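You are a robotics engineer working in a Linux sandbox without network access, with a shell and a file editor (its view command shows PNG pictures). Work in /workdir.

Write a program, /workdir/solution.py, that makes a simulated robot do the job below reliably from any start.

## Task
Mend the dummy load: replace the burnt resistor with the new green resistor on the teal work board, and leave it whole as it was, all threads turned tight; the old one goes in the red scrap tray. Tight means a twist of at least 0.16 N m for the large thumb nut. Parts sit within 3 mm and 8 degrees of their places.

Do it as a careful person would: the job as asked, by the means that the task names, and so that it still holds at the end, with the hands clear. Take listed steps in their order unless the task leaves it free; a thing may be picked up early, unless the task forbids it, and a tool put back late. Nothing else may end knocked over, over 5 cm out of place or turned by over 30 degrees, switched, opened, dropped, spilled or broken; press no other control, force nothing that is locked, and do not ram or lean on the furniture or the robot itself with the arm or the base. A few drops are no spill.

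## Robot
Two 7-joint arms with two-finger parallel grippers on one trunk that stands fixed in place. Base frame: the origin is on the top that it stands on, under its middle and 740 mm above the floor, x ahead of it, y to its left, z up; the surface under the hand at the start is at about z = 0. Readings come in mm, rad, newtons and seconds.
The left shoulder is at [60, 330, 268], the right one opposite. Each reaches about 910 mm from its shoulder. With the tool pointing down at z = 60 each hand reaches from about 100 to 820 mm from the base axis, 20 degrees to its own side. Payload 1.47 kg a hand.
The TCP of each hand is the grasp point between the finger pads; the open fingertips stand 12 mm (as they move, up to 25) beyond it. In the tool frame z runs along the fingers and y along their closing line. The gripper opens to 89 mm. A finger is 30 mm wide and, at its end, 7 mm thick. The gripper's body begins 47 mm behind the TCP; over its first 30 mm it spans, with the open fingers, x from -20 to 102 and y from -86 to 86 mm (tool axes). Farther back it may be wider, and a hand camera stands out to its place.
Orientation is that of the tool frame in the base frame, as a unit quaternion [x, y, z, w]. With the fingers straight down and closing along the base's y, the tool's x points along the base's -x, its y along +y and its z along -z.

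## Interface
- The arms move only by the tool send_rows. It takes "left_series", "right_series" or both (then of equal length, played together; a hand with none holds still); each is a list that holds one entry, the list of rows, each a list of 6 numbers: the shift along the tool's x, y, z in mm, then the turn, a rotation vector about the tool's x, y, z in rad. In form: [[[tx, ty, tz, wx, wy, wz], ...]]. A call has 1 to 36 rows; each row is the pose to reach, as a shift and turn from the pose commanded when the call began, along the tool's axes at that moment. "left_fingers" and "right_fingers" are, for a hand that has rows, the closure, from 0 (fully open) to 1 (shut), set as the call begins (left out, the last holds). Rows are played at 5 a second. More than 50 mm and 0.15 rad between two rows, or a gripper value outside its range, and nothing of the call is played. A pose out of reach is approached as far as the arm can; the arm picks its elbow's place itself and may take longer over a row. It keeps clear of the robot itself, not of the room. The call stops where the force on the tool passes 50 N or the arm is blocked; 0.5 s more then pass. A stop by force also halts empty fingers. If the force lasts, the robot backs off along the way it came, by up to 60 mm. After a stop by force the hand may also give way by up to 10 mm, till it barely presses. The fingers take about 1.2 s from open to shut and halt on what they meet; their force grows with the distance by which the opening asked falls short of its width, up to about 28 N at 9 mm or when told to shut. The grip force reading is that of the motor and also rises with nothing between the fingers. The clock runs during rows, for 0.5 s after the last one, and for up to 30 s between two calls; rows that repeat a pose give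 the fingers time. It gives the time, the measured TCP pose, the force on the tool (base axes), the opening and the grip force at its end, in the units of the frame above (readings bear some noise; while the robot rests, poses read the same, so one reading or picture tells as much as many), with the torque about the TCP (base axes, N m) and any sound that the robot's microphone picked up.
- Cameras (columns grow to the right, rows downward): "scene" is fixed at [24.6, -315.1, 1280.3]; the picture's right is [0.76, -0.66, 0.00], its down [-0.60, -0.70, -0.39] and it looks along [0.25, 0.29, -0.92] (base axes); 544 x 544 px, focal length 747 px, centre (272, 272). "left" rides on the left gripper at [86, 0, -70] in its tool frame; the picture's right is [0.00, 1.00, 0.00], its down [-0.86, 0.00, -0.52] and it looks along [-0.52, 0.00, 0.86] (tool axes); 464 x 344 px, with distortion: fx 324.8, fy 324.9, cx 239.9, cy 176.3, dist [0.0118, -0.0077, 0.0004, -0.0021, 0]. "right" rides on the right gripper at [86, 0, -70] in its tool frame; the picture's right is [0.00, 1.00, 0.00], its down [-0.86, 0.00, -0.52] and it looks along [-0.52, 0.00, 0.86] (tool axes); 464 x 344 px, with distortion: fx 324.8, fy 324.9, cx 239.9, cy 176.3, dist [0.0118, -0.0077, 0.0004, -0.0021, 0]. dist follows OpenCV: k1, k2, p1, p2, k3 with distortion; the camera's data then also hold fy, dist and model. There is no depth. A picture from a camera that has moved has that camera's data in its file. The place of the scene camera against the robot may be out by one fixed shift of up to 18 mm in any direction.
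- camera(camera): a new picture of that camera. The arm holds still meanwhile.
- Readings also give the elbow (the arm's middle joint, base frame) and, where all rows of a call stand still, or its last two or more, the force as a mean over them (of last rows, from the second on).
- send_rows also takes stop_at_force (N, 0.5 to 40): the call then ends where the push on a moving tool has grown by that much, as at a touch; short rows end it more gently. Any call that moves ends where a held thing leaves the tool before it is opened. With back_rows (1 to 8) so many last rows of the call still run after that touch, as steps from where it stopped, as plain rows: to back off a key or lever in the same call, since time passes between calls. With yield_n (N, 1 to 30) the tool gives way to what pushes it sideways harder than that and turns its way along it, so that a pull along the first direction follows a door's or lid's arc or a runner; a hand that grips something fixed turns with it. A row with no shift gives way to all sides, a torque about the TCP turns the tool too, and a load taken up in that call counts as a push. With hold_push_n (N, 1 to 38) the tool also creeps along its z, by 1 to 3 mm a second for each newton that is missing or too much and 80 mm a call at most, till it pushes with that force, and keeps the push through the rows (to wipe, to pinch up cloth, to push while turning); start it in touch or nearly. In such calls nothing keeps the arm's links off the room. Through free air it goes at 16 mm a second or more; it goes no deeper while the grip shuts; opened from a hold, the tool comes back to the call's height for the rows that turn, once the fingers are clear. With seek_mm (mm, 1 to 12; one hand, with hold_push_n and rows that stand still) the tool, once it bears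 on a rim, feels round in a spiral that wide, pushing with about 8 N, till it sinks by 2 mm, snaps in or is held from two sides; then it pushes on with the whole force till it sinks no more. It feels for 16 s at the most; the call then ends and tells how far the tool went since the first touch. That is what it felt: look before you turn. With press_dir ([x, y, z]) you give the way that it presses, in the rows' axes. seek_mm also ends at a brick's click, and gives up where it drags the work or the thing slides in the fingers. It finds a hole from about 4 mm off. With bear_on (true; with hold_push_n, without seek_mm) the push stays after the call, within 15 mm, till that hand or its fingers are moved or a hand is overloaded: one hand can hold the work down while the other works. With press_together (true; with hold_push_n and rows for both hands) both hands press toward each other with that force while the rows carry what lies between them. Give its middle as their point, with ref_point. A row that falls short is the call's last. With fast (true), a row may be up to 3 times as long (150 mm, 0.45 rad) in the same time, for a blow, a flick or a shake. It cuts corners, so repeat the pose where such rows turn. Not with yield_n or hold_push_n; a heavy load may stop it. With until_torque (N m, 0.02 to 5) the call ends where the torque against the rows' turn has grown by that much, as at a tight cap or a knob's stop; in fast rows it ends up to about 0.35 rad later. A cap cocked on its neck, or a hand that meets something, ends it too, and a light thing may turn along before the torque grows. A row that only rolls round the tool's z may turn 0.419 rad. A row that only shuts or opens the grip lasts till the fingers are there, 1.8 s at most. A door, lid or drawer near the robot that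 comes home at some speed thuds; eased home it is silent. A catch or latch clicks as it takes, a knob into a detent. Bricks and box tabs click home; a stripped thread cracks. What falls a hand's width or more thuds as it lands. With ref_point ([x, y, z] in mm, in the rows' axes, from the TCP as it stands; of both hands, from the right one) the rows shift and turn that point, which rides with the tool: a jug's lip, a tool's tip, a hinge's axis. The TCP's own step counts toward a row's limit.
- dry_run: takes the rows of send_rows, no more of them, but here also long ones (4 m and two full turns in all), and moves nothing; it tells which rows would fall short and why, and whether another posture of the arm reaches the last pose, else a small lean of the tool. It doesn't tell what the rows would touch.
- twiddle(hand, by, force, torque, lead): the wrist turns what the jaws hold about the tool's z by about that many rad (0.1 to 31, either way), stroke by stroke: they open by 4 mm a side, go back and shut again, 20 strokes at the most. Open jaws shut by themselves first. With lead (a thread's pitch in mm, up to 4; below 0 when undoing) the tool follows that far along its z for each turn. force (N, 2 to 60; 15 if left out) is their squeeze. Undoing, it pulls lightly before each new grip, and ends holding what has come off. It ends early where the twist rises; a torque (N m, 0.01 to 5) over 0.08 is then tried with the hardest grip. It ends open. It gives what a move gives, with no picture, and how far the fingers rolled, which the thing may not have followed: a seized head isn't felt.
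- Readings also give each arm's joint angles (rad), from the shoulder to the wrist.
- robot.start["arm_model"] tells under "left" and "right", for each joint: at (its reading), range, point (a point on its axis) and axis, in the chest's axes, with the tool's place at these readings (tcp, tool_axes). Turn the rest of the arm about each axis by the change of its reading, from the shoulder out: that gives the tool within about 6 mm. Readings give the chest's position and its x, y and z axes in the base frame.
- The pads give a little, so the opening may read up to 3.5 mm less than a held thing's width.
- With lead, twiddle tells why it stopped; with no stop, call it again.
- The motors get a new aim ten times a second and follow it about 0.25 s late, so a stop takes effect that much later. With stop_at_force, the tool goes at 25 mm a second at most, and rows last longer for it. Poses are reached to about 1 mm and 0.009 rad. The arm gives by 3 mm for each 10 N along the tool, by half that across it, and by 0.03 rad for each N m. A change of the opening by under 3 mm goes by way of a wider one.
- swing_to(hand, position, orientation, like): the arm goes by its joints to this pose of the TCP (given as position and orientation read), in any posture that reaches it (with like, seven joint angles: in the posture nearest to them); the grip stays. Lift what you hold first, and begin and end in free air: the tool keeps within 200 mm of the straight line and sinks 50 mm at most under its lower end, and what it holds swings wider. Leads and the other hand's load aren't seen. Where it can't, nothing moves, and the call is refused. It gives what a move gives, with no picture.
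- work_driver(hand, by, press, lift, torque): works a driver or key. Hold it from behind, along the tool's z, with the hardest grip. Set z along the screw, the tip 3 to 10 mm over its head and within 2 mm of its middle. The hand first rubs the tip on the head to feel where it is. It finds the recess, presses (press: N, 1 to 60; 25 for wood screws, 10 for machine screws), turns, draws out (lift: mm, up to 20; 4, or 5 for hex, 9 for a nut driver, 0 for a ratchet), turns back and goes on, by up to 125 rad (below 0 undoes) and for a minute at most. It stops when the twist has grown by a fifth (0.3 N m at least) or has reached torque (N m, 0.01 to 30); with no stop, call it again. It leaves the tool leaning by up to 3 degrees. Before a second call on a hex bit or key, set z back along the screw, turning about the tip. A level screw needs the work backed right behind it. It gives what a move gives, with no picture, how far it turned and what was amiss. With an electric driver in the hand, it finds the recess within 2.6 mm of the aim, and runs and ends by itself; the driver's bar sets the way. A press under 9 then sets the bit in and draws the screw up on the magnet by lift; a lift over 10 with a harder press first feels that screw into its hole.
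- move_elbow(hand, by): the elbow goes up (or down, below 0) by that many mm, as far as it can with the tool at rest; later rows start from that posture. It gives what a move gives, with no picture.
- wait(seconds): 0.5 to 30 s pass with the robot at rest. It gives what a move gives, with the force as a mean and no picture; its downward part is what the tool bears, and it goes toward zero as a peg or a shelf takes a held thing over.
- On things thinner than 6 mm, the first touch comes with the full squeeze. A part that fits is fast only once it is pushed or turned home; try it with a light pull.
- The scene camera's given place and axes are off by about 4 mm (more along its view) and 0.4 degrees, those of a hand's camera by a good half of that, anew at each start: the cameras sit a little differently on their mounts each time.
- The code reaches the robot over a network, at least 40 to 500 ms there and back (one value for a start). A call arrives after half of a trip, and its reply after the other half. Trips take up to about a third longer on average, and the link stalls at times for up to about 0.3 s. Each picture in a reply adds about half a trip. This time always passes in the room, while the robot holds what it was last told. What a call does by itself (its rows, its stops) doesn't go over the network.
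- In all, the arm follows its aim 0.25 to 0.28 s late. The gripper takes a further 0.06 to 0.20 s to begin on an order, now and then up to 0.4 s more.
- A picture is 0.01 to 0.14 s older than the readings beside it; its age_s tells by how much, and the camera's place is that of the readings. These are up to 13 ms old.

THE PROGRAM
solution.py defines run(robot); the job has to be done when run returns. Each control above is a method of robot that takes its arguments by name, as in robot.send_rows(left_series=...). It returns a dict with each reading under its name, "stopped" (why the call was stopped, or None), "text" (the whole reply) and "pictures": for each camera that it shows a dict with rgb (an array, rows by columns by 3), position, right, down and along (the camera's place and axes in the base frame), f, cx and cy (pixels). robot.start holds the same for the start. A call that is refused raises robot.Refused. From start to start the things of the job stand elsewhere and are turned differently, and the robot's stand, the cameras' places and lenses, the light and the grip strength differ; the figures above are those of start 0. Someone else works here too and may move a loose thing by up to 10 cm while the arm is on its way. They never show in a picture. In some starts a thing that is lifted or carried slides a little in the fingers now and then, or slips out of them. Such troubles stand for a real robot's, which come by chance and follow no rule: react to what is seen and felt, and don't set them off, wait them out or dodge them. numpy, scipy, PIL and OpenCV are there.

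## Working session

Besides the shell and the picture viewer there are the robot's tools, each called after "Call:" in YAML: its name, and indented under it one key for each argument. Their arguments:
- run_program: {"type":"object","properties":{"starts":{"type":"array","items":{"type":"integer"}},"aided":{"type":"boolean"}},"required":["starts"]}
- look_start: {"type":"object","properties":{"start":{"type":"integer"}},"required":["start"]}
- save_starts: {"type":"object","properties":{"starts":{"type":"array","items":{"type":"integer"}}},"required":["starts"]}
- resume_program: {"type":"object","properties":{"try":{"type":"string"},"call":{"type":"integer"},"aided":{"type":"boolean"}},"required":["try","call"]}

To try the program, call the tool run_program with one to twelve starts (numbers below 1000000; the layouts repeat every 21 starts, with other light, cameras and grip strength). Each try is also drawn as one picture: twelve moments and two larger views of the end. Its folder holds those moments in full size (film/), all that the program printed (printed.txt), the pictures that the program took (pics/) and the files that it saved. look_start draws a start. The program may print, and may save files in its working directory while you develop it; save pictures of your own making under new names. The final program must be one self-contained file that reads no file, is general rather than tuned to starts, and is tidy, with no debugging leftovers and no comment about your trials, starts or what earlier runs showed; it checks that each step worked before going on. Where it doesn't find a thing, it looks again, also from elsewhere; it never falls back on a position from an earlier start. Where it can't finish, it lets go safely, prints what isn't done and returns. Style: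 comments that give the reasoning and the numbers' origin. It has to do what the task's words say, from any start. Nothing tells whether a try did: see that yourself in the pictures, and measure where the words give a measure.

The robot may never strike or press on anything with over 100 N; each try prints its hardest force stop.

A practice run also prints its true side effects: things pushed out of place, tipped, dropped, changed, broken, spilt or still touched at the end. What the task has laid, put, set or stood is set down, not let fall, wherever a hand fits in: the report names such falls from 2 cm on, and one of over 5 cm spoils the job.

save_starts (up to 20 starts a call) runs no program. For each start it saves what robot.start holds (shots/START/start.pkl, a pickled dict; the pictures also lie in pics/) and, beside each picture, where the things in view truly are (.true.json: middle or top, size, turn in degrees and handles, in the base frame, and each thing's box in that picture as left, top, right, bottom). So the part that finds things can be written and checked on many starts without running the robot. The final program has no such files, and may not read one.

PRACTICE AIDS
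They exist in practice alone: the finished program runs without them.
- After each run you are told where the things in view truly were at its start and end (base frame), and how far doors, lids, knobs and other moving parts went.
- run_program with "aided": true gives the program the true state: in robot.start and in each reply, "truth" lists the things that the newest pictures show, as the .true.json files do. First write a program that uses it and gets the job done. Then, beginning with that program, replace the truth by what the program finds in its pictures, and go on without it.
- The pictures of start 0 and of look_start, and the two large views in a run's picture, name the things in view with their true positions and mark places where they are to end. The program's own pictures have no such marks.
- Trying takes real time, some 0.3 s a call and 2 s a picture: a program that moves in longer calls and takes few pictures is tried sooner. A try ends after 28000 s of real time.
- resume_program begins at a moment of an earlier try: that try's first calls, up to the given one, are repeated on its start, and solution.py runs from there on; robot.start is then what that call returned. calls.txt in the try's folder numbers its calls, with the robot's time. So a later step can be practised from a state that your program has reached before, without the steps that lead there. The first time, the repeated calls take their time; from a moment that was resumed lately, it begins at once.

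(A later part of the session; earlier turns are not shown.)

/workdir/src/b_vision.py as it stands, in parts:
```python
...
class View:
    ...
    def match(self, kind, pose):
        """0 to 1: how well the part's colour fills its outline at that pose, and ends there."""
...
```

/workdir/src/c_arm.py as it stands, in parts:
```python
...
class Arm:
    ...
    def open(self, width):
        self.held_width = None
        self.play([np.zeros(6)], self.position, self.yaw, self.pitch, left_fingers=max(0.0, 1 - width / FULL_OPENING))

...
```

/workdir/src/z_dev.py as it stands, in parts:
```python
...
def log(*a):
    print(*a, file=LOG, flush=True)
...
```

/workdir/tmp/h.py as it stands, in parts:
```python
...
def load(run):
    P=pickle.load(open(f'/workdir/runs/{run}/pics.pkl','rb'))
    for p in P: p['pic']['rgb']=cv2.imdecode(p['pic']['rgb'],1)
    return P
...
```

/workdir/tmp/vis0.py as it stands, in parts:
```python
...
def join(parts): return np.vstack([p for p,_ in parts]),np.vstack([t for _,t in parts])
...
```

```bash
cd /workdir && ls runs | tr '\n' ' ' && ls tmp | tr '\n' ' ' && cat tmp/h.py tmp/h3.py tmp/t25.py
```

```text
002_start0 003_start0 004_start0 005_start0 006_start0 006_start1 006_start2 007_start10 007_start11 007_start12 007_start13 007_start2 007_start3 007_start4 007_start5 007_start6 007_start7 007_start8 007_start9 008_start0 008_start1 008_start10 008_start11 008_start2 008_start3 008_start4 008_start5 008_start6 008_start7 008_start8 008_start9 010_start0 010_start10 010_start8 011_start10 011_start22 011_start23 011_start24 011_start25 011_start26 011_start27 011_start28 011_start30 011_start32 011_start33 011_start37 012_start0 013_start10 013_start22 013_start24 013_start27 013_start32 013_start37 014_start32 015_start10 015_start23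 015_start24 015_start25 015_start28 015_start30 aided1.py bp.py cal008.pkl dump.py fk.py h.py h2.py h3.py ims_burnt.pkl ims_cover.pkl ims_new.pkl ims_nut.pkl lg.py lib0.py lib1.py lib2.py m.png mont.py park.py pl.sh sc0.png sc12.png sc18.png sc6.png slides.py summ.py t1.py t10.py t11.py t12.py t13.py t14.py t15.py t16.py t17.py t2.py t20.py t21.py t22.py t23.py t24.py t25.py t26.py t27.py t28.py t29.py t3.py t30.py t4.py t5.py t6.py t7.py t8.py t9.py vis0.py import pickle,cv2,numpy as np,glob
np.set_printoptions(precision=2,suppress=True,linewidth=220)
def load(run):
    P=pickle.load(open(f'/workdir/runs/{run}/pics.pkl','rb'))
    for p in P: p['pic']['rgb']=cv2.imdecode(p['pic']['rgb'],1)
    return P
def things(p,name): return [t for t in (p['truth'] or []) if t['name']==name and 'centre' in t]
def draw(view,shapes,z=4,pad=20,box=None):
    im=cv2.resize(view.rgb[:,:,::-1],None,fx=z,fy=z,interpolation=cv2.INTER_CUBIC); U=[]
    for P,T in shapes:
        uv=(view.project(P)+.5)*z-.5; U.append(uv)
        for u in uv: cv2.circle(im,(int(round(u[0])),int(round(u[1]))),1,(255,0,255),-1)
    if box:
        c=np.vstack(U); c=(c.min(0)+c.max(0))/2; return cv2.getRectSubPix(im,box,(float(c[0]),float(c[1])))
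    return im
def grid(ims,cols,out='/workdir/tmp/m.png'):
    ims=list(ims)
    while len(ims)%cols: ims.append(ims[0]*0)
    cv2.imwrite(out,np.vstack([np.hstack(ims[i:i+cols]) for i in range(0,len(ims),cols)]))
from scipy.spatial.transform import Rotation as _R
def toolpose(p): return np.array(p['read']['left_position']),_R.from_quat(p['read']['left_orientation']).as_matrix()
import sys; sys.path.insert(0,'/workdir/tmp')
from h import *
exec(''.join(open('/workdir/src/'+f).read() for f in 'a_head.py b_vision.py c_arm.py d_bench.py e_job.py'.split()))
def mkview(p,mount,bt):
    t,R=toolpose(p); v=View(p['pic'],t+R@(CAMERA_PLACE+mount[:3]),R@turn(mount[3:])@CAMERA_AXES,bt); v.tool=t,R; v.rgb=p["pic"]["rgb"]; return v
from h3 import *
import os,time
class FakeArm: pass
ims=[]
for run in sorted(glob.glob('/workdir/runs/011_start*')):
    run=os.path.basename(run)
    P=load(run); mount,bt,ch=pickle.load(open(f'/workdir/runs/{run}/state.pkl','rb'))
    views=[mkview(p,mount*0,bt) for p in P[:3]]
    b=Bench(FakeArm()); mid=ch['corner']+[340,460,0]; b.chart=Chart(views,mid)
    b.pick_out(b.load,views); b.load.pose=Pose(b.load.pose.centre,b.load.pose.axis); b.cover.pose=b.load.pose
    for n,s in zip(b.nuts,STUDS): n.pose=Pose(b.on_load(s,NUT_HOME),UP)
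    b.chart.explain(b.load.pose, np.add(BASE_SIZE, (2 * PLUG, 0)))
    t0=time.time()
    for part in (b.tray,b.new): b.pick_out(part,views); b.chart.explain(*part.block()[:2])
    t1=time.time()
    for part in (*b.nuts,b.cover):
        pose,yaw=b.spots(part,Pose(part.grip*UP,level(0) if part is b.cover else -UP),0.0)[0]; part.pose=pose
    t2=time.time()
    g=[b.grasps(p)[0] for p in (b.new,*b.nuts)]
    t3=time.time()
    print(run,'%.1f %.1f %.1f'%(t1-t0,t2-t1,t3-t2),[(round(np.degrees(x.yaw)),round(x.pitch,2),x.offset.round().tolist()) for x in g])
    print("   new",b.new.pose.centre,things(P[0],"green resistor") and [t["centre"] for p in P[:3] for t in things(p,"green resistor") if gap(t["centre"],b.new.pose.centre)<30][:1])
    H=1.0*~b.chart.board*10
    for pose,size,top in b.blocks(None): H[b.chart.area(pose,size)]=top
    H=np.maximum(H,b.chart.clutter); im=cv2.applyColorMap((H*1.7).astype(np.uint8),cv2.COLORMAP_JET)[::-1,::-1]
    ims.append(cv2.resize(im,None,fx=1.8,fy=1.8,interpolation=cv2.INTER_NEAREST))
grid(ims,4)
```

View /workdir/start0/pics/000_scene.png

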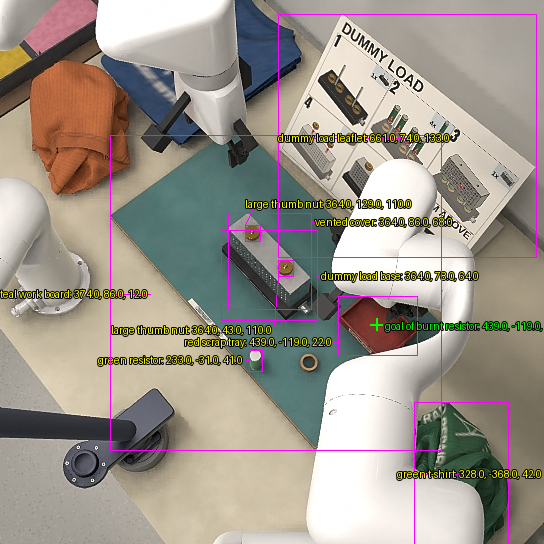

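```bash
cd /workdir && cat tmp/fk.py src/x_reach.py src/x_dry.py; head -c 3000 runs/012_start0/printed.txt; echo; head -c 2500 runs/014_start32/printed.txt
```

```text
import pickle, json, numpy as np
from scipy.spatial.transform import Rotation as Rot
np.set_printoptions(precision=2,suppress=True,linewidth=160)
def fk(m,q):
    R=np.eye(3); t=np.zeros(3); pts=[];axs=[]
    for a,p,q0,qi in zip(m['axis'],m['point'],m['at'],q):
        a=np.array(a);p=np.array(p)
        pts.append(R@p+t+[0,0,268]); axs.append(R@a)
        Ri=Rot.from_rotvec(a/np.linalg.norm(a)*(qi-q0)).as_matrix()
        t=R@(p-Ri@p)+t; R=R@Ri
    return R@np.array(m['tcp'])+t+[0,0,268], R@np.array(m['tool_axes']).T, pts, axs
if __name__=='__main__':
    for s in range(20):
        d=pickle.load(open(f'shots/{s}/start.pkl','rb'))
        ly=[t for t in json.load(open(f'shots/{s}/pics/000_scene.true.json'))['things'] if t['name']=='vented cover'][0]['centre'][1]
        m=d['arm_model']['right']
        p,R,pts,axs=fk(m,m['at'])
        print(s,'wall',ly-631,np.array(m['at']),pts[3],(pts[3]-axs[3]*85)[1]-55, np.array(d['left_joint angles']))
    m=pickle.load(open(f'shots/0/start.pkl','rb'))['arm_model']['right']
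    p,R,pts,axs=fk(m,[0.709, -0.606, -0.178, 2.351, -0.105, 1.393, -2.564]); print(p,pts[3],axs[3],(pts[3]-axs[3]*85)[1]-55)
    for q in ([0,0,0,1.2,0,1.2,-2.5],[0.5,0.1,-0.4,1.0,0,1.0,-2.5],[0.8,0.15,-0.7,0.9,0,1.2,-2.5]):
        p,R,pts,axs=fk(m,q); print(q,p,R[:,2],R[:,0],pts[3],pts[5],(pts[3]-axs[3]*85)[1]-55)

def run(robot):
    f=open('log.txt','w')
    job=Job(robot); arm=job.arm
    park_right_arm(robot); arm.get_ready()
    def rows(goal,count=12):
        start=np.r_[arm.position,arm.yaw,arm.pitch]; back=tool_axes(arm.yaw,arm.pitch).T
        mid=np.r_[goal[:2],215,goal[3:]]
        W=[start+(mid-start)*k/count for k in range(1,count+1)]+[mid+(goal-mid)*k/3 for k in (1,2,3)]
        return [np.r_[back@(w[:3]-start[:3]),Rotation.from_matrix(back@tool_axes(*w[3:])).as_rotvec()].tolist() for w in W]
    first=True
    for head in (-65,-35,0):
      for dist in (250,330,410,490,570,650):
        place=at_height(SHOULDER+dist*level(np.radians(head)),35)
        line=[]
        for pitch in (-30,30,60):
            s=''
            for t in (-135,-90,-45,0,45,90,135):
                r=robot.dry_run(left_series=[rows(np.r_[place,outward(place)+np.radians(t),np.radians(pitch)])])
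                if first: print(r.keys(),r['text'][:300],file=f); first=False
                ok='short' not in r['text'] or 'no row' in r['text']
                print('   ',head,dist,pitch,t,r['stopped'] if 'stopped' in r else None,r['text'][:260].replace('\n','|'),file=f,flush=True)
    place=np.array([250.,200,60])
    arm.move(at_height(place,215),outward(place))
    for w in (89,64,47,36,25,19,10):
        arm.open(w); arm.move(at_height(place,45)); arm.move(at_height(place,10),step=2,guard=3)
        print('tip',w,arm.reading['left_width'],arm.measured()[0][2]-9,arm.reading['left_wrist_force'],file=f,flush=True)
        arm.move(at_height(place,50))
    arm.open(25)
    place=np.array([470.,220,60]); arm.travel(at_height(place,215),outward(place))
    for p in (-30,0,30,60):
        arm.move(at_height(place,100),outward(place),np.radians(p)); arm.move(at_height(place,50)); arm.move(at_height(place,10),step=2,guard=3)
        print('pitch',p,arm.measured()[0][2]-9,arm.reading['left_wrist_force'],arm.reading['left_wrist_torque'],arm.reading['left_joint angles'],arm.reading['left_elbow'],file=f,flush=True)
        arm.move(at_height(place,100))

def practice(robot):
    job = Job(robot); arm = job.arm
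    print(arm.position, np.degrees(arm.yaw), robot.start['left_joint angles'])
    for pos, yaw in [([225.6, -41.7, 36], -180), ([225.6, -41.7, 36], -135), ([225.6, -41.7, 36], -90), ([333, 246, 36], -90), ([400, 246, 36], -90)]:
        over = np.r_[at_height(pos, TRAVEL), np.radians(yaw), 0]
        for n in (7, 25):
            rows = arm.rows_through([*np.linspace(arm.aim(), over, n)[1:], np.r_[pos, np.radians(yaw), 0]])
            print(pos, yaw, n, robot.dry_run(left_series=[np.array(rows).tolist()])["text"][:420])

[314.3  -7.1 174. ] 81.72482933691971 [0.415, -0.103, 0.503, 2.304, 0.059, 0.929, 2.304]
[225.6, -41.7, 36] -180 7 left hand would fall short: row 5, 6, 7 (row 5: the arm would meet the robot's body; short by 4.0 mm and 1.187 rad; another posture of the arm reaches the last pose)
[225.6, -41.7, 36] -180 25 left hand would fall short: row 17, 18, 19, 20, 21, 22, 23, 24, 25 (row 17: the arm would meet the robot's body; short by 1.0 mm and 1.728 rad; another posture of the arm reaches the last pose)
[225.6, -41.7, 36] -135 7 left hand would fall short: row 5, 6, 7 (row 5: the arm would meet the robot's body; short by 6.0 mm and 1.833 rad; another posture of the arm reaches the last pose)
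[225.6, -41.7, 36] -135 25 left hand would fall short: row 20, 21, 22, 23, 24, 25 (row 20: the arm would meet the robot's body; short by 1.0 mm and 1.833 rad; another posture of the arm reaches the last pose)
[225.6, -41.7, 36] -90 7 every row is in reach
[225.6, -41.7, 36] -90 25 every row is in reach
[333, 246, 36] -90 7 every row is in reach
[333, 246, 36] -90 25 every row is in reach
[400, 246, 36] -90 7 every row is in reach
[400, 246, 36] -90 25 every row is in reach
wall 16 sim 333 pics 0
```

```bash
cd /workdir && for r in runs/015_*; do echo == $r; grep -E "DROP|RESULT" $r/log.txt | cut -c1-200; done
```

```text
== runs/015_start10
DROP second nut pitch [227.2  -5.   18.4] -> [([371.0, -149.0, 16.0], 0), ([231.0, 44.0, 16.0], 0)]
RESULT ok second nut [([371.0, -149.0, 16.0], 0), ([227.0, -8.0, 16.0], 0)] t 89
DROP second nut edge [292.3 102.3 103. ] -> [([371.0, -149.0, 16.0], 0), ([244.0, 101.0, 21.0], 90)]
RESULT FAILED second nut the second nut did not get there in 8 tries
RESULT FAILED new resistor the new resistor did not get there in 8 tries
DROP burnt resistor socket150 [313.8  11.9  65. ] -> [([317.0, 37.0, 65.0], 0)]
RESULT FAILED burnt resistor the burnt resistor is nowhere to be seen
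DROP first nut edge [291.9 109.9  33. ] -> [([293.0, 182.0, 16.0], 0), ([408.0, -104.0, 21.0], 90)]
RESULT ok first nut [([348.0, -148.0, 16.0], 0), ([408.0, -104.0, 21.0], 90)] t 145
DROP first nut edge [358.3  11.8  33. ] -> [([381.0, 65.0, 21.0], 90), ([408.0, -104.0, 21.0], 90)]
RESULT FAILED first nut the first nut did not get there in 8 tries
== runs/015_start23
DROP second nut pitch [282.8  54.2  18.4] -> [([438.0, 210.0, 16.0], 0), ([301.0, 21.0, 21.0], 90)]
RESULT FAILED second nut the second nut did not get there in 8 tries
DROP new resistor row150 [355.   75.7  33. ] -> [([313.0, 89.0, 36.0], 127)]
RESULT FAILED new resistor the new resistor did not get there in 8 tries
DROP burnt resistor side150 [378.1 112.   65. ] -> [([452.0, 111.0, 19.0], 90)]
RESULT FAILED burnt resistor no free spot for the burnt resistor is in reach
DROP first nut edge [341.4  69.2  33. ] -> [([344.0, 60.0, 45.0], 90), ([456.0, 139.0, 16.0], 180)]
RESULT FAILED first nut there is no room on the board for the first nut
== runs/015_start24
DROP second nut pitch [276.3 101.1  18.4] -> [([252.0, -8.0, 16.0], 0), ([310.0, 100.0, 21.0], 90)]
RESULT FAILED second nut the second nut did not get there in 8 tries
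DROP new resistor side90 [326.6 112.6  65. ] -> [([282.0, 281.0, 19.0], 90)]
RESULT FAILED new resistor no free spot for the new resistor is in reach
RESULT FAILED burnt resistor it slipped out of the fingers
DROP first nut edge [343.7 197.5  33. ] -> [([117.0, 89.0, 7.0], 0), ([310.0, 100.0, 21.0], 90)]
RESULT ok first nut [([252.0, 41.0, 16.0], 0), ([310.0, 100.0, 21.0], 90)] t 155
DROP first nut edge [371.5 198.4  33. ] -> [([439.0, 186.0, 16.0], 0), ([310.0, 100.0, 21.0], 90)]
RESULT ok first nut [([241.0, 41.0, 16.0], 0), ([310.0, 100.0, 21.0], 90)] t 83
== runs/015_start25
DROP second nut pitch [265.6 109.7  18.4] -> [([386.0, -142.0, 16.0], 0), ([281.0, 128.0, 16.0], 180)]
RESULT FAILED second nut the second nut did not get there in 8 tries
DROP new resistor fast55 [464.   44.1  33. ] -> [([464.0, 72.0, 41.0], 0)]
RESULT ok new resistor [([277.0, 50.0, 41.0], 0)] t 92
DROP new resistor side150 [408.2  12.4  65. ] -> [([457.0, 13.0, 19.0], 90)]
RESULT FAILED new resistor the new resistor did not get there in 8 tries
DROP burnt resistor fast150 [463.9  66.8  33. ] -> [([501.0, 115.0, 19.0], 90)]
RESULT FAILED burnt resistor the burnt resistor did not get there in 8 tries
DROP first nut edge [342.6 114.1  33. ] -> [([342.0, 115.0, 40.0], 0), ([469.0, -70.0, 16.0], 180)]
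RESULT ok first nut [([385.0, -142.0, 16.0], 0), ([469.0, -70.0, 16.0], 180)] t 148
DROP first nut edge [387.2  -1.8  33. ] -> [([387.0, -2.0, 40.0], 0), ([469.0, -70.0, 16.0], 180)]
RESULT ok first nut [([386.0, -142.0, 16.0], 0), ([469.0, -70.0, 16.0], 180)] t 114
== runs/015_start28
DROP second nut pitch [279.3 -22.9  18.4] -> [([447.0, 49.0, 16.0], 0), ([317.0, -59.0, 21.0], 90)]
RESULT FAILED second nut the second nut did not get there in 8 tries
DROP new resistor side90 [391.8 -37.9  65. ] -> [([439.0, -33.0, 19.0], 90)]
RESULT ok new resistor [([280.0, -10.0, 41.0], 180)] t 178
DROP new resistor row150 [349.2 -38.7  33. ] -> [([231.0, 31.0, 19.0], 90)]
RESULT ok new resistor [([280.0, -23.0, 41.0], 0)] t 230
DROP new resistor socket90 [365.  -38.2  65. ] -> [([259.0, -89.0, 19.0], 90)]
RESULT ok new resistor [([459.0, -24.0, 41.0], 180)] t 275
DROP new resistor socket150 [363.6 -39.   65. ] -> [([370.0, -40.0, 70.0], 167)]
RESULT ok new resistor [([279.0, -22.0, 41.0], 180)] t 121
DROP new resistor side150 [406.2 -38.2  65. ] -> [([465.0, -37.0, 19.0], 90)]
RESULT ok new resistor [([459.0, -24.0, 41.0], 180)] t 171
DROP new resistor row150 [369.4  57.5  33. ] -> [([435.0, 120.0, 19.0], 90)]
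RESULT FAILED new resistor the new resistor did not get there in 8 tries
DROP burnt resistor row150 [357.3  43.1  33. ] -> [([295.0, 5.0, 41.0], 180)]
RESULT ok burnt resistor [([217.0, -216.0, 45.0], 180)] t 88
DROP burnt resistor side150 [378. -38.  65.] -> [([504.0, 26.0, 19.0], 90)]
RESULT FAILED burnt resistor the burnt resistor did not get there in 8 tries
DROP first nut pitch [279.3 -22.9  18.4] -> [([266.0, -88.0, 16.0], 0), ([244.0, -109.0, 21.0], 90)]
RESULT ok first nut [([267.0, 62.0, 16.0], 0), ([244.0, -109.0, 21.0], 90)] t 104
DROP first nut edge [404.9  50.3  33. ] -> [([430.0, 67.0, 16.0], 180), ([244.0, -109.0, 21.0], 90)]
RESULT FAILED first nut there is no room on the board for the first nut
== runs/015_start30
DROP second nut pitch [281.9  27.2  18.4] -> [([389.0, -141.0, 16.0], 0), ([274.0, -60.0, 16.0], 0)]
RESULT ok second nut [([389.0, -141.0, 16.0], 0), ([451.0, 2.0, 16.0], 0)] t 90
DROP second nut edge [408.2  47.6 103. ] -> [([389.0, -141.0, 16.0], 0), ([508.0, 21.0, 16.0], 180)]
RESULT FAILED second nut there is no room on the board for the second nut
DROP new resistor socket90 [363.  11.  65.] -> [([512.0, 140.0, 19.0], 90)]
RESULT FAILED new resistor the new resistor did not get there in 8 tries
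RESULT FAILED first nut the first nut is out of reach
```

```bash
cd /workdir && python3 - <<'E'
import re,pickle,numpy as np
np.set_printoptions(precision=2,suppress=True,linewidth=200)
T={}
for l in open('runs/012_start0/log.txt'):
    m=re.match(r'\s+(-?\d+) (\d+) (-?\d+) (-?\d+) (\S+) (.*)',l)
    if m:
        h,d,p,t=map(int,m.groups()[:4]); tx=m.group(6)
        T.setdefault((h,d),{}).setdefault(p,[]).append('.' if 'every row' in tx else 'B' if 'body' in tx else 'J' if 'joint' in tx else 'x')
for k,v in T.items(): print(k,{p:''.join(s) for p,s in v.items()})
d=pickle.load(open('shots/0/start.pkl','rb')); m=d['arm_model']['left']
for k in m: print(k,np.array(m[k]))
E
grep -E "^(tip|pitch)" runs/012_start0/log.txt; grep -oE "\(row [0-9]+: [^;]*" runs/012_start0/log.txt | sed 's/row [0-9]*//' | sort | uniq -c
```

```text
(-65, 250) {-30: '......B', 30: '...J...', 60: '..BB.B.'}
(-65, 330) {-30: '.......', 30: '.......', 60: '...B.B.'}
(-65, 410) {-30: '.......', 30: '.......', 60: '....B..'}
(-65, 490) {-30: '.......', 30: '.......', 60: '.....x.'}
(-65, 570) {-30: '...x...', 30: '.......', 60: 'x....xx'}
(-65, 650) {-30: '..xxx..', 30: 'x.....x', 60: 'x....xx'}
(-35, 250) {-30: '.......', 30: '...J...', 60: '..BJ...'}
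(-35, 330) {-30: '.......', 30: '.......', 60: '...B...'}
(-35, 410) {-30: '.......', 30: '.......', 60: '.......'}
(-35, 490) {-30: '.......', 30: '.......', 60: '.......'}
(-35, 570) {-30: '...x...', 30: '.......', 60: 'x.....x'}
(-35, 650) {-30: '..xxx..', 30: 'x.....x', 60: 'x.....x'}
(0, 250) {-30: '.......', 30: '...J...', 60: '..BJ...'}
(0, 330) {-30: '.......', 30: '.......', 60: '...B...'}
(0, 410) {-30: '.......', 30: '.......', 60: '.......'}
(0, 490) {-30: '.......', 30: '.......', 60: '.......'}
(0, 570) {-30: '...x...', 30: '.......', 60: 'x.....x'}
(0, 650) {-30: '..xxx..', 30: 'x.....x', 60: 'x.....x'}
at [ 1.06 -0.56 -0.4   2.09 -0.21  1.58 -2.43]
range [[-3.05  3.05]
 [-2.02  2.06]
 [-3.05  3.05]
 [-0.05  3.16]
 [-3.05  3.05]
 [-1.66  3.11]
 [-3.05  3.05]]
point [[ 60.  330.    0. ]
 [ 60.  330.    0. ]
 [-15.7 465.9 248.3]
 [ 22.2 440.1 274. ]
 [291.1 228.4 352.5]
 [291.1 228.4 352.5]
 [348.5 178.6 255.5]]
axis [[ 0.    0.   -1.  ]
 [ 0.87  0.49  0.  ]
 [ 0.26 -0.46 -0.85]
 [ 0.64  0.74 -0.21]
 [-0.76  0.66 -0.01]
 [ 0.66  0.76  0.  ]
 [ 0.   -0.    1.  ]]
slides [False False False False False False False]
tcp [348.5 178.6 105.7]
tool_axes [[-1.  0.  0.]
 [ 0.  1.  0.]
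 [ 0.  0. -1.]]
tip 89 88.9 19.1 [1.2, -0.2, 0.7]
tip 64 64.0 20.3 [-0.1, -0.3, 1.2]
tip 47 46.7 23.200000000000003 [-0.3, 1.0, 1.1]
tip 36 36.1 24.799999999999997 [0.2, -0.5, 0.3]
tip 25 24.8 25.1 [0.3, 0.4, 0.7]
tip 19 18.7 25.4 [0.3, -0.6, -0.1]
tip 10 9.8 25.1 [-0.1, -0.8, 0.4]
pitch -30 39.3 [-0.4, 0.3, 0.0] [0.01, 0.0, 0.01] [0.387, 0.515, -0.138, 1.878, 0.063, 1.269, -0.051] [237.7, 264.2, 497.7]
pitch 0 25.200000000000003 [0.0, -0.6, -0.3] [-0.01, 0.0, -0.02] [0.396, 0.22, -0.127, 2.416, 0.059, 0.513, -0.042] [168.6, 292.1, 542.5]
pitch 30 29.200000000000003 [-0.8, 0.5, 1.0] [0.02, 0.0, 0.04] [0.143, 0.211, 0.14, 2.798, 0.086, -0.389, -0.077] [169.6, 309.7, 540.0]
pitch 60 25.5 [-0.3, 0.8, 0.4] [0.02, -0.02, 0.03] [0.033, 0.81, 0.211, 2.779, 0.005, -1.475, -0.176] [308.4, 311.8, 434.7]
      4 (: joint 2, 4 at its end (1 is at the shoulder)
      1 (: joint 4 at its end (1 is at the shoulder)
     30 (: the arm is stretched
      3 (: the arm would meet the other arm
     11 (: the arm would meet the robot's body
```

```bash
cd /workdir && grep -hE "^  grasp" runs/015_*/log.txt | grep -vE "pitch 0 " | cut -c1-190 | awk 'NR%3==0' | head -50
```

```text
  grasp second nut [ 191.6 -114.8   21.5] [-0.02, 1.0, 0.0] off [-0.1  6.2 18.1] yaw -89 pitch 20 down 20 w 25 err [0.6 2.2 0.5] tilt 90
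  grasp second nut [ 189.9 -114.4   21.5] [-0.02, 1.0, 0.0] off [-0.1  6.2 18.1] yaw -89 pitch 20 down 20 w 25 err [0.9 2.6 0.5] tilt 90
  grasp first nut [382.7  66.5  21.5] [0.87, 0.49, 0.0] off [ 5.4  3.  18.1] yaw -151 pitch 20 down 20 w 25 err [1.7 1.5 0.5] tilt 90
  grasp burnt resistor [451.4 111.6  18.3] [1.0, 0.02, 0.0] off [10.8  0.2 21.3] yaw 1 pitch 20 down 20 w 19 err [-0.6  0.6 -0.7] tilt 90
  grasp burnt resistor [451.4 111.6  18.3] [1.0, 0.02, 0.0] off [-12.3  -0.2  20.7] yaw 1 pitch -15 down -15 w 19 err [-0.6  0.6 -0.7] tilt 90
  grasp burnt resistor [451.5 111.4  18.3] [1.0, 0.01, 0.0] off [10.8  0.1 21.3] yaw 1 pitch 20 down 20 w 19 err [-0.5  0.4 -0.7] tilt 90
  grasp burnt resistor [451.8 111.4  18.3] [1.0, 0.01, 0.0] off [-12.3  -0.2  20.7] yaw 1 pitch -15 down -15 w 19 err [-0.2  0.4 -0.7] tilt 90
  grasp burnt resistor [451.5 111.4  18.3] [1.0, 0.01, 0.0] off [-12.3  -0.2  20.7] yaw 1 pitch -15 down -15 w 19 err [-0.5  0.4 -0.7] tilt 90
  grasp burnt resistor [450.5 115.3  33.1] [0.85, 0.17, 0.5] off [ 0.6 -3.2 20.3] yaw -79 pitch 20 down 20 w 65 err [-1.5  4.3 14.1] tilt 90
  grasp second nut [311.  102.   21.5] [0.46, 0.89, 0.0] off [ 0.3 -0.2 20.6] yaw -28 pitch -30 down -30 w 9 err [1.  2.  0.5] tilt 90
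  grasp second nut [311.3 101.6  21.5] [0.45, 0.89, -0.0] off [ 2.1  4.2 17.5] yaw 63 pitch -15 down -15 w 25 err [1.3 1.6 0.5] tilt 90
  grasp second nut [311.2 101.7  21.5] [0.46, 0.89, 0.0] off [ 2.1  4.1 17.5] yaw 63 pitch -15 down -15 w 25 err [1.2 1.7 0.5] tilt 90
  grasp second nut [311.1 101.8  21.5] [0.45, 0.89, 0.0] off [ 2.1  4.2 17.5] yaw 63 pitch -15 down -15 w 25 err [1.1 1.8 0.5] tilt 90
  grasp second nut [311.1 101.9  21.5] [0.45, 0.89, 0.0] off [ 2.1  4.2 17.5] yaw 63 pitch -15 down -15 w 25 err [1.1 1.9 0.5] tilt 90
  grasp first nut [364.3 112.6  45.3] [-0.28, 0.68, 0.68] off [-4.4 10.7 18.5] yaw -68 pitch 40 down -7 w 25 err [54.3 12.6 24.3] tilt 90
  grasp second nut [469.7 -70.3  13.6] [0.0, 0.0, -1.0] off [-0.1 -4.7 25.4] yaw -92 pitch -15 down -15 w 25 err [-0.3  0.7  0. ] tilt 180
  grasp second nut [470.8 -68.2  13.6] [0.0, -0.0, -1.0] off [-0.3 -4.6 25.4] yaw -94 pitch -15 down -15 w 25 err [-0.2 -0.2  0. ] tilt 180
  grasp new resistor [242.3 -45.7  18.3] [0.01, 1.0, 0.0] off [-0.1 -5.4 21.5] yaw -91 pitch 40 down 40 w 19 err [-0.7  0.3 -0.7] tilt 90
  grasp burnt resistor [499.9 115.1  18.3] [-0.72, -0.7, -0.0] off [-15.5 -15.1  20.7] yaw -136 pitch -15 down -15 w 19 err [-1.1  0.1 -0.7] tilt 90
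  grasp burnt resistor [502.4 110.5  33.1] [-0.72, -0.49, -0.5] off [-16.  -10.9   8.9] yaw -146 pitch -15 down 15 w 19 err [ 1.4 -4.5 14.1] tilt 90
  grasp burnt resistor [508.5 108.5  37.7] [0.69, 0.56, 0.46] off [-15.4 -12.4   9.6] yaw -141 pitch -15 down 12 w 19 err [-20.5 -15.5  18.7] tilt 90
  grasp burnt resistor [517.4 107.4  37.7] [0.69, 0.56, 0.46] off [-22.9 -18.5   7.2] yaw -141 pitch -15 down 12 w 19 err [-14.6 -12.6  18.7] tilt 91
  grasp first nut [382.5  -2.1  32.4] [0.26, -0.04, 0.96] off [17.4 -2.9 19.9] yaw -10 pitch -30 down -14 w 25 err [ -4.5  -0.1 -10. ] tilt 0
  grasp second nut [ 243.5 -108.1   21.5] [-0.01, 1.0, 0.0] off [ 0.  -4.7 17.5] yaw -90 pitch -15 down -15 w 25 err [0.5 1.9 0.5] tilt 90
  grasp new resistor [471.4 -72.6  18.3] [0.01, -1.0, -0.0] off [  0.4 -26.   21.9] yaw -89 pitch -30 down 60 w 19 err [ 0.4  0.4 -0.7] tilt 90
  grasp new resistor [259.3 -89.   18.3] [-0.6, 0.8, 0.0] off [ 15.7 -20.7  21.9] yaw -53 pitch -30 down 60 w 19 err [ 0.3 -0.  -0.7] tilt 90
  grasp new resistor [472.2 -71.8  18.4] [-0.02, 1.0, -0.0] off [  0.4 -26.   21.8] yaw -89 pitch -30 down 60 w 19 err [ 0.2  0.2 -0.6] tilt 90
  grasp burnt resistor [509.8  11.5  33.1] [0.65, -0.58, -0.5] off [-19.6  17.5  22.3] yaw -42 pitch 40 down -20 w 19 err [  5.8 -14.5  14.1] tilt 90
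  grasp burnt resistor [ 374.  -160.3   33.1] [-0.85, -0.17, 0.5] off [-19.   -3.7  25.9] yaw -169 pitch -15 down 45 w 19 err [ 1.  -4.3 14.1] tilt 90
  grasp burnt resistor [ 377.  -160.7   33.1] [0.85, 0.16, -0.5] off [-1.2  6.  16.9] yaw -79 pitch 20 down 20 w 65 err [ 2.  -4.7 14.1] tilt 90
  grasp second nut [508.1  20.6  13.6] [0.0, 0.0, -1.0] off [-3.9  0.4 26.2] yaw -7 pitch 40 down 40 w 25 err [ 0.1 -0.4  0. ] tilt 180
  grasp new resistor [376.8 -93.7  21.5] [-0.99, -0.02, 0.11] off [ 0.1 -6.2 18. ] yaw 91 pitch 20 down 20 w 66 err [-0.2 -0.7  2.5] tilt 90
```

```bash
cd /workdir && grep -l "The cover" runs/01[13]_*/printed.txt; for r in $(grep -l "The cover" runs/01[13]_*/printed.txt); do d=$(dirname $r); echo "== $d"; cat $r | head -8; grep -E "cover|!!|  grip" $d/log.txt | grep -v PIC | cut -c1-230 | head -32; done
```

```text
runs/011_start24/printed.txt
runs/013_start27/printed.txt
runs/013_start37/printed.txt
== runs/011_start24
The cover: it sits askew in the fingers. Trying again.
The dummy load is mended, and the burnt resistor is in the scrap tray.
wall 880 sim 742 pics 63
  spot cover [340.3 337.1  79. ] -0
  spot cover [340.3 337.1  79. ] -0
  cand cover [('0.95/0.93', [363.9, 136.3, 103.0], [-0.0, -1.0, 0.0]), ('0.94/0.64', [363.9, 129.0, 103.0], [0.0, 1.0, 0.0]), ('0.69/0.32', [550.2, 218.0, 70.0], [0.42, 0.91, 0.0])] err [-0.1  0.3  0. ] tilt 0
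  cand cover [('0.97/0.94', [363.7, 136.6, 103.0], [-0.0, -1.0, 0.0]), ('0.94/0.64', [363.7, 129.0, 103.0], [0.0, 1.0, 0.0])] err [-0.3  0.6  0. ] tilt 0
  cand cover [('0.98/0.87', [363.8, 136.8, 103.0], [-0.0, -1.0, 0.0]), ('0.93/0.53', [363.8, 101.5, 103.0], [0.0, 1.0, 0.0])] err [-0.2  0.8  0. ] tilt 0
== t291 reach_for cover
== t298 pick_up cover
  spot cover [340.3 337.1  79. ] -0
  cand cover [('0.99/1.00', [340.4, 337.1, 79.0], [1.0, -0.0, 0.0]), ('0.99/1.00', [340.5, 337.0, 79.0], [-1.0, 0.0, 0.0])] err [0.4 0.1 0. ] tilt 0
== t314 lay_down cover
  grip [ 0.1 -0.  35.4] err [ 0.1 -0.2  0.4] tilt 0
  grip [-0.1 -0.1 35.6] err [ 0.4 -0.3  0.5] tilt 0
  cand cover [('0.99/1.00', [340.3, 337.0, 79.0], [1.0, -0.0, 0.0]), ('0.99/1.00', [340.3, 337.0, 79.0], [-1.0, 0.0, 0.0])] err [0.3 0.  0. ] tilt 0
  cand cover [('0.98/0.98', [340.1, 336.5, 79.0], [1.0, -0.0, 0.0]), ('0.95/0.62', [347.4, 336.5, 79.0], [-1.0, 0.0, 0.0])] err [ 0.1 -0.5  0. ] tilt 0
  cand cover [('0.98/0.93', [339.8, 336.8, 79.0], [1.0, -0.0, 0.0]), ('0.90/0.53', [367.6, 336.7, 79.0], [-1.0, 0.0, 0.0])] err [-0.2 -0.2  0. ] tilt 0
== t406 reach_for cover
== t413 pick_up cover
  !! measure_grip Setback('it sits askew in the fingers')
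  !! insert Setback('it sits askew in the fingers')
  spot cover [364.3 337.1  79. ] -0
  cand cover [('0.99/1.00', [365.0, 336.6, 79.0], [1.0, -0.0, 0.0]), ('0.99/1.00', [365.0, 336.6, 79.0], [-1.0, 0.0, 0.0])] err [-0.  -0.4  0. ] tilt 0
== t433 lay_down cover
  cand cover [('0.98/1.00', [365.2, 337.1, 79.0], [1.0, -0.0, 0.0]), ('0.98/1.00', [365.2, 337.1, 79.0], [-1.0, 0.0, 0.0])] err [0.2 0.1 0. ] tilt 0
  cand cover [('0.98/0.91', [364.8, 336.6, 79.0], [1.0, -0.0, 0.0]), ('0.98/0.91', [364.8, 336.6, 79.0], [-1.0, 0.0, 0.0])] err [-0.2 -0.4  0. ] tilt 0
  cand cover [('0.98/0.72', [364.7, 336.6, 79.0], [1.0, 0.0, 0.0]), ('0.91/0.41', [396.3, 336.5, 79.0], [-1.0, 0.0, 0.0])] err [-0.3 -0.4  0. ] tilt 0
== t448 reach_for cover
== t454 pick_up cover
  grip [0.4 0.1 1.5] err [-0.3  0.3 -0.9] tilt 0
  grip [0.4 0.1 1.4] err [ 0.4  0.4 -0. ] tilt 0
== t467 insert cover
  cand cover [('0.97/0.94', [363.8, 135.8, 103.0], [0.0, -1.0, 0.0]), ('0.95/0.65', [363.8, 128.4, 103.0], [-0.0, 1.0, 0.0]), ('0.68/0.35', [549.9, 218.9, 70.0], [0.42, 0.91, 0.0])] err [-0.2 -0.2  0. ] tilt 0
  grip [-1.3  0.1 21. ] err [ 0.4  0.7 -0.7] tilt 0
== runs/013_start27
The new resistor: it slipped out of the fingers. Trying again.
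The cover: it slipped out of the fingers. Trying again.
The cover: it slipped out of the fingers. Trying again.
The cover: it slipped out of the fingers. Trying again.
The dummy load is mended, and the burnt resistor is in the scrap tray.
wall 1359 sim 930 pics 73
  spot cover [379.2 228.6  79. ] yaw -0 pitch 0
  spot cover [379.2 228.6  79. ] yaw -0 pitch 0
  cand cover [('1.08/0.93', [364.3, 35.9, 103.0], [-0.0, -1.0, 0.0]), ('1.06/0.66', [364.3, 28.5, 103.0], [0.0, 1.0, 0.0]), ('0.72/0.48', [553.8, 141.4, 79.0], [0.33, 0.94, 0.0])] err [ 0.3 -0.1  0. ] tilt 0
  grasp cover [364.3  35.9 103. ] [-0.0, -1.0, 0.0] off [0. 0. 1.] yaw -90 pitch 0 down 0 w 46 err [ 0.3 -0.1  0. ] tilt 0
  cand cover [('1.14/0.91', [364.0, 36.2, 103.0], [0.0, -1.0, 0.0]), ('1.12/0.64', [364.0, 28.9, 103.0], [-0.0, 1.0, 0.0])] err [0.  0.2 0. ] tilt 0
  cand cover [('1.14/0.91', [364.4, 36.4, 103.0], [0.0, -1.0, 0.0]), ('1.14/0.72', [364.4, -10.7, 103.0], [-0.0, 1.0, 0.0])] err [0.4 0.4 0. ] tilt 0
== t341 reach_for cover
== t348 pick_up cover
  spot cover [379.2 228.6  79. ] yaw -0 pitch 0
  cand cover [('1.13/1.00', [378.8, 228.2, 79.0], [1.0, 0.0, 0.0]), ('1.13/1.00', [378.8, 228.2, 79.0], [1.0, 0.0, 0.0])] err [-0.2  0.2  0. ] tilt 0
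== t368 lay_down cover
  !! insert Setback('it slipped out of the fingers')
  grip [-0.2  0.  36.5] err [0.4 0.  1. ] tilt 0
  grip [ 0.  -0.  36.3] err [-0.7  0.1  0.9] tilt 0
  cand cover [('1.13/1.00', [379.2, 228.2, 79.0], [1.0, 0.0, 0.0]), ('1.13/1.00', [379.2, 228.2, 79.0], [1.0, 0.0, 0.0])] err [0.2 0.2 0. ] tilt 0
  grasp cover [379.2 228.2  79. ] [1.0, 0.0, 0.0] off [0. 0. 1.] yaw 0 pitch 0 down 0 w 46 err [0.2 0.2 0. ] tilt 0
  cand cover [('1.13/1.00', [378.6, 228.2, 79.0], [1.0, 0.0, 0.0]), ('1.11/0.63', [385.9, 228.2, 79.0], [1.0, 0.0, 0.0])] err [-0.4  0.2  0. ] tilt 0
  cand cover [('1.14/1.00', [378.5, 228.0, 79.0], [1.0, 0.0, 0.0]), ('1.13/0.72', [425.4, 228.2, 79.0], [1.0, 0.0, 0.0])] err [-0.5  0.   0. ] tilt 0
== t507 reach_for cover
  !! pick_up Setback('it slipped out of the fingers')
  cand cover [('1.11/0.95', [380.8, 228.4, 79.0], [1.0, 0.01, 0.0]), ('1.11/0.66', [387.9, 228.5, 79.0], [1.0, 0.01, 0.0])] err [-0.2  0.4  0. ] tilt 0
  grasp cover [380.8 228.4  79. ] [1.0, 0.01, 0.0] off [0. 0. 1.] yaw 0 pitch 0 down 0 w 46 err [-0.2  0.4  0. ] tilt 0
  cand cover [('1.13/0.98', [380.3, 228.2, 79.0], [1.0, 0.01, 0.0]), ('1.11/0.63', [387.8, 228.3, 79.0], [1.0, 0.01, 0.0])] err [-0.7  0.2  0. ] tilt 0
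  cand cover [('1.13/0.98', [380.2, 228.1, 79.0], [1.0, 0.01, 0.0]), ('1.13/0.72', [427.6, 228.4, 79.0], [1.0, 0.01, 0.0])] err [-0.8  0.1  0. ] tilt 0
== t530 reach_for cover
  !! pick_up Setback('it slipped out of the fingers')
  cand cover [('1.11/0.95', [384.1, 233.1, 79.0], [1.0, 0.05, 0.0]), ('1.12/0.67', [391.3, 233.4, 79.0], [1.0, 0.05, 0.0])] err [0.1 1.1 0. ] tilt 0
  grasp cover [384.1 233.1  79. ] [1.0, 0.05, 0.0] off [0. 0. 1.] yaw 3 pitch 0 down 0 w 46 err [0.1 1.1 0. ] tilt 0
  cand cover [('1.13/0.98', [383.3, 232.6, 79.0], [1.0, 0.05, 0.0]), ('1.11/0.62', [390.4, 232.9, 79.0], [1.0, 0.05, 0.0])] err [-0.7  0.6  0. ] tilt 0
  cand cover [('1.13/1.00', [383.8, 232.5, 79.0], [1.0, 0.05, 0.0]), ('1.13/0.72', [430.3, 234.7, 79.0], [1.0, 0.05, 0.0])] err [-0.2  0.5  0. ] tilt 0
== t554 reach_for cover
== t561 pick_up cover
== runs/013_start37
The cover: it slipped out of the fingers. Trying again.
The burnt resistor: it slipped out of the fingers. Trying again.
The burnt resistor: stopped in row 1 (left hand): the held thing left the tool; the commanded pose is now the measured one. Trying again.
The new resistor: it slipped out of the fingers. Trying again.
The new resistor: stopped in row 1 (left hand): the held thing left the tool; the commanded pose is now the measured one. Trying again.
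Stopped: the new resistor is nowhere to be seen. Not done: plug in the new resistor; put the cover back; screw on and tighten the first nut; screw on and tighten the second nut; check the finished work.
wall 1022 sim 648 pics 82
  spot cover [358.5 329.9  79. ] yaw -0 pitch 0
  spot cover [358.5 329.9  79. ] yaw -0 pitch 0
  cand cover [('1.08/0.96', [364.0, 135.6, 103.0], [0.0, -1.0, 0.0]), ('1.06/0.66', [364.0, 128.2, 103.0], [-0.0, 1.0, 0.0])] err [-0.  -0.4  0. ] tilt 0
  grasp cover [364.  135.6 103. ] [0.0, -1.0, 0.0] off [0. 0. 1.] yaw -90 pitch 0 down 0 w 46 err [-0.  -0.4  0. ] tilt 0
  cand cover [('1.13/0.86', [364.1, 136.5, 103.0], [0.0, -1.0, 0.0]), ('1.11/0.63', [364.1, 128.7, 103.0], [-0.0, 1.0, 0.0])] err [0.1 0.5 0. ] tilt 0
  cand cover [('1.13/0.91', [363.9, 135.7, 103.0], [0.0, -1.0, 0.0]), ('1.13/0.72', [364.0, 86.3, 103.0], [-0.0, 1.0, 0.0])] err [-0.1 -0.3  0. ] tilt 0
== t331 reach_for cover
  !! pick_up Setback('it slipped out of the fingers')
  cand cover [('1.05/0.58', [382.8, 126.0, 103.0], [-0.0, 1.0, 0.0]), ('0.91/0.59', [382.9, 126.2, 101.7], [0.0, 1.0, -0.0])] err [ 12.8  -4.  -17. ] tilt 20
  cand cover [('0.91/0.61', [385.0, 131.1, 127.8], [-0.0, 1.0, 0.0]), ('0.94/0.33', [379.6, 132.4, 103.0], [-0.0, 1.0, 0.0]), ('0.70/0.39', [364.8, 136.0, 89.0], [-0.07, -0.99, -0.13])] err [15.   1.1  7.8] tilt 20
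  cand cover [('0.94/0.63', [382.7, 133.2, 103.0], [-0.0, 1.0, 0.0]), ('0.82/0.69', [382.8, 133.7, 99.6], [-0.0, 1.0, 0.02])] err [ 12.7   3.2 -17. ] tilt 20
  cand cover [('0.88/0.67', [381.3, 132.7, 108.7], [0.0, -1.0, -0.0]), ('1.00/0.58', [382.0, 133.9, 103.0], [0.0, -1.0, 0.0]), ('0.92/0.61', [381.3, 102.3, 108.5], [-0.0, 1.0, -0.02])] err [ 11.3   2.7 -11.3] tilt 20
  cand cover [('0.91/0.46', [386.4, 130.2, 127.0], [0.02, 1.0, 0.08]), ('0.87/0.37', [382.1, 139.5, 113.8], [0.08, -0.96, 0.25]), ('0.91/0.34', [378.5, 134.0, 103.0], [0.0, -1.0, 0.0])] err [16.4  0.2  7. ] tilt 20
  cand cover [('0.95/0.84', [563.7, 141.9, 70.0], [0.01, 1.0, 0.0]), ('0.97/0.73', [382.5, 125.0, 103.0], [0.0, 1.0, 0.0])] err [193.7  11.9 -50. ] tilt 20
  cand cover [] 
  cand cover [('0.53/0.33', [327.5, 156.0, 71.3], [0.01, 1.0, 0.01]), ('0.56/0.29', [370.8, 163.4, 103.0], [-0.0, 1.0, 0.0]), ('0.48/0.31', [364.6, 168.9, 98.4], [0.02, 1.0, 0.01])] err [-42.5  26.  -48.7] tilt 20
  cand cover [('0.91/0.65', [381.2, 93.1, 108.2], [-0.0, 1.0, -0.02]), ('0.88/0.66', [381.1, 125.3, 108.1], [0.0, -1.0, 0.01]), ('1.00/0.35', [380.4, 127.6, 103.0], [0.0, -1.0, 0.0])] err [ 11.2 -36.9 -11.8] tilt 20
  cand cover [('0.89/0.59', [388.0, 129.6, 132.8], [0.0, 1.0, 0.0]), ('0.88/0.36', [378.5, 125.1, 103.0], [0.0, -1.0, 0.0]), ('0.90/0.33', [378.5, 132.6, 103.0], [-0.0, 1.0, 0.0])] err [18.  -0.4 12.8] tilt 20
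  cand cover [('1.00/0.62', [382.4, 132.0, 103.0], [0.0, 1.0, 0.0]), ('0.87/0.68', [382.9, 132.1, 96.5], [-0.0, 1.0, -0.0])] err [ 12.4   2.  -17. ] tilt 20
  cand cover [('0.88/0.69', [381.1, 132.1, 108.2], [0.0, -1.0, 0.01]), ('0.92/0.64', [381.2, 100.9, 108.2], [-0.0, 1.0, -0.02]), ('1.00/0.55', [381.7, 133.8, 103.0], [0.0, -1.0, 0.0])] err [ 11.1   2.1 -11.8] tilt 20
  cand cover [('0.89/0.60', [387.8, 129.9, 132.7], [0.0, 1.0, 0.0]), ('0.86/0.39', [381.9, 139.3, 113.9], [0.09, -0.96, 0.27]), ('0.90/0.34', [378.3, 132.9, 103.0], [-0.0, 1.0, 0.0])] err [17.8 -0.1 12.7] tilt 20
  cand cover [('0.85/0.69', [382.0, 136.8, 100.2], [-0.02, 0.99, 0.14]), ('0.97/0.57', [382.0, 134.7, 103.0], [-0.01, 1.0, 0.0])] err [ 12.    6.8 -19.8] tilt 20
  cand cover [('0.88/0.66', [381.0, 132.8, 109.4], [0.0, -1.0, -0.01]), ('0.90/0.64', [381.0, 104.0, 109.2], [-0.0, 1.0, -0.02]), ('0.84/0.43', [382.0, 134.6, 100.2], [0.02, -0.99, -0.14])] err [ 11.    2.8 -10.6] tilt 20
  cand cover [('0.89/0.61', [388.1, 130.6, 132.5], [0.0, 1.0, 0.01]), ('0.77/0.43', [380.3, 136.0, 107.0], [-0.15, -0.87, -0.47]), ('0.91/0.31', [378.8, 132.4, 103.0], [-0.0, 1.0, 0.0])] err [18.1  0.6 12.5] tilt 20
  cand cover [('1.02/0.41', [378.9, 138.1, 103.0], [0.07, 1.0, 0.0]), ('0.90/0.44', [379.5, 137.3, 105.2], [-0.0, 1.0, -0.02])] err [  8.9   8.1 -17. ] tilt 20
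  cand cover [('1.02/0.67', [381.4, 141.0, 103.0], [0.0, -1.0, 0.0]), ('1.06/0.61', [381.4, 108.2, 103.0], [-0.0, 1.0, 0.0]), ('0.89/0.71', [381.2, 139.9, 105.2], [0.0, -1.0, 0.01])] err [ 11.4  11.  -17. ] tilt 20
  cand cover [('0.90/0.61', [387.9, 130.1, 132.0], [-0.0, 1.0, 0.0]), ('0.86/0.43', [383.6, 134.4, 118.0], [0.07, -0.97, 0.22]), ('0.90/0.32', [378.9, 135.4, 103.0], [0.0, -1.0, 0.0])] err [17.9  0.1 12. ] tilt 20
  cand cover [] 
  cand cover [('1.03/0.52', [379.8, 122.1, 103.0], [-0.08, 1.0, 0.0]), ('0.91/0.47', [376.4, 124.7, 108.7], [0.05, 1.0, -0.01])] err [  9.8  -7.9 -17. ] tilt 20
  cand cover [('0.83/0.65', [380.8, 124.5, 109.2], [0.0, -1.0, 0.03]), ('0.84/0.59', [380.8, 113.7, 109.7], [-0.0, 1.0, -0.01]), ('0.96/0.35', [381.5, 110.6, 103.0], [-0.0, 1.0, 0.0])] err [ 10.8  -5.5 -10.8] tilt 20
  cand cover [('0.90/0.62', [387.2, 129.3, 131.2], [0.0, 1.0, 0.0]), ('0.93/0.44', [385.9, 125.6, 126.8], [-0.02, -1.0, -0.09]), ('0.89/0.34', [379.1, 124.3, 103.0], [0.0, -1.0, 0.0])] err [17.2 -0.7 11.2] tilt 20
  cand cover [('0.75/0.42', [373.8, 129.4, 130.4], [-0.05, 0.99, 0.14]), ('0.70/0.36', [368.9, 130.2, 103.0], [0.0, 1.0, 0.0])] err [ 3.8 -0.6 10.4] tilt 20
```

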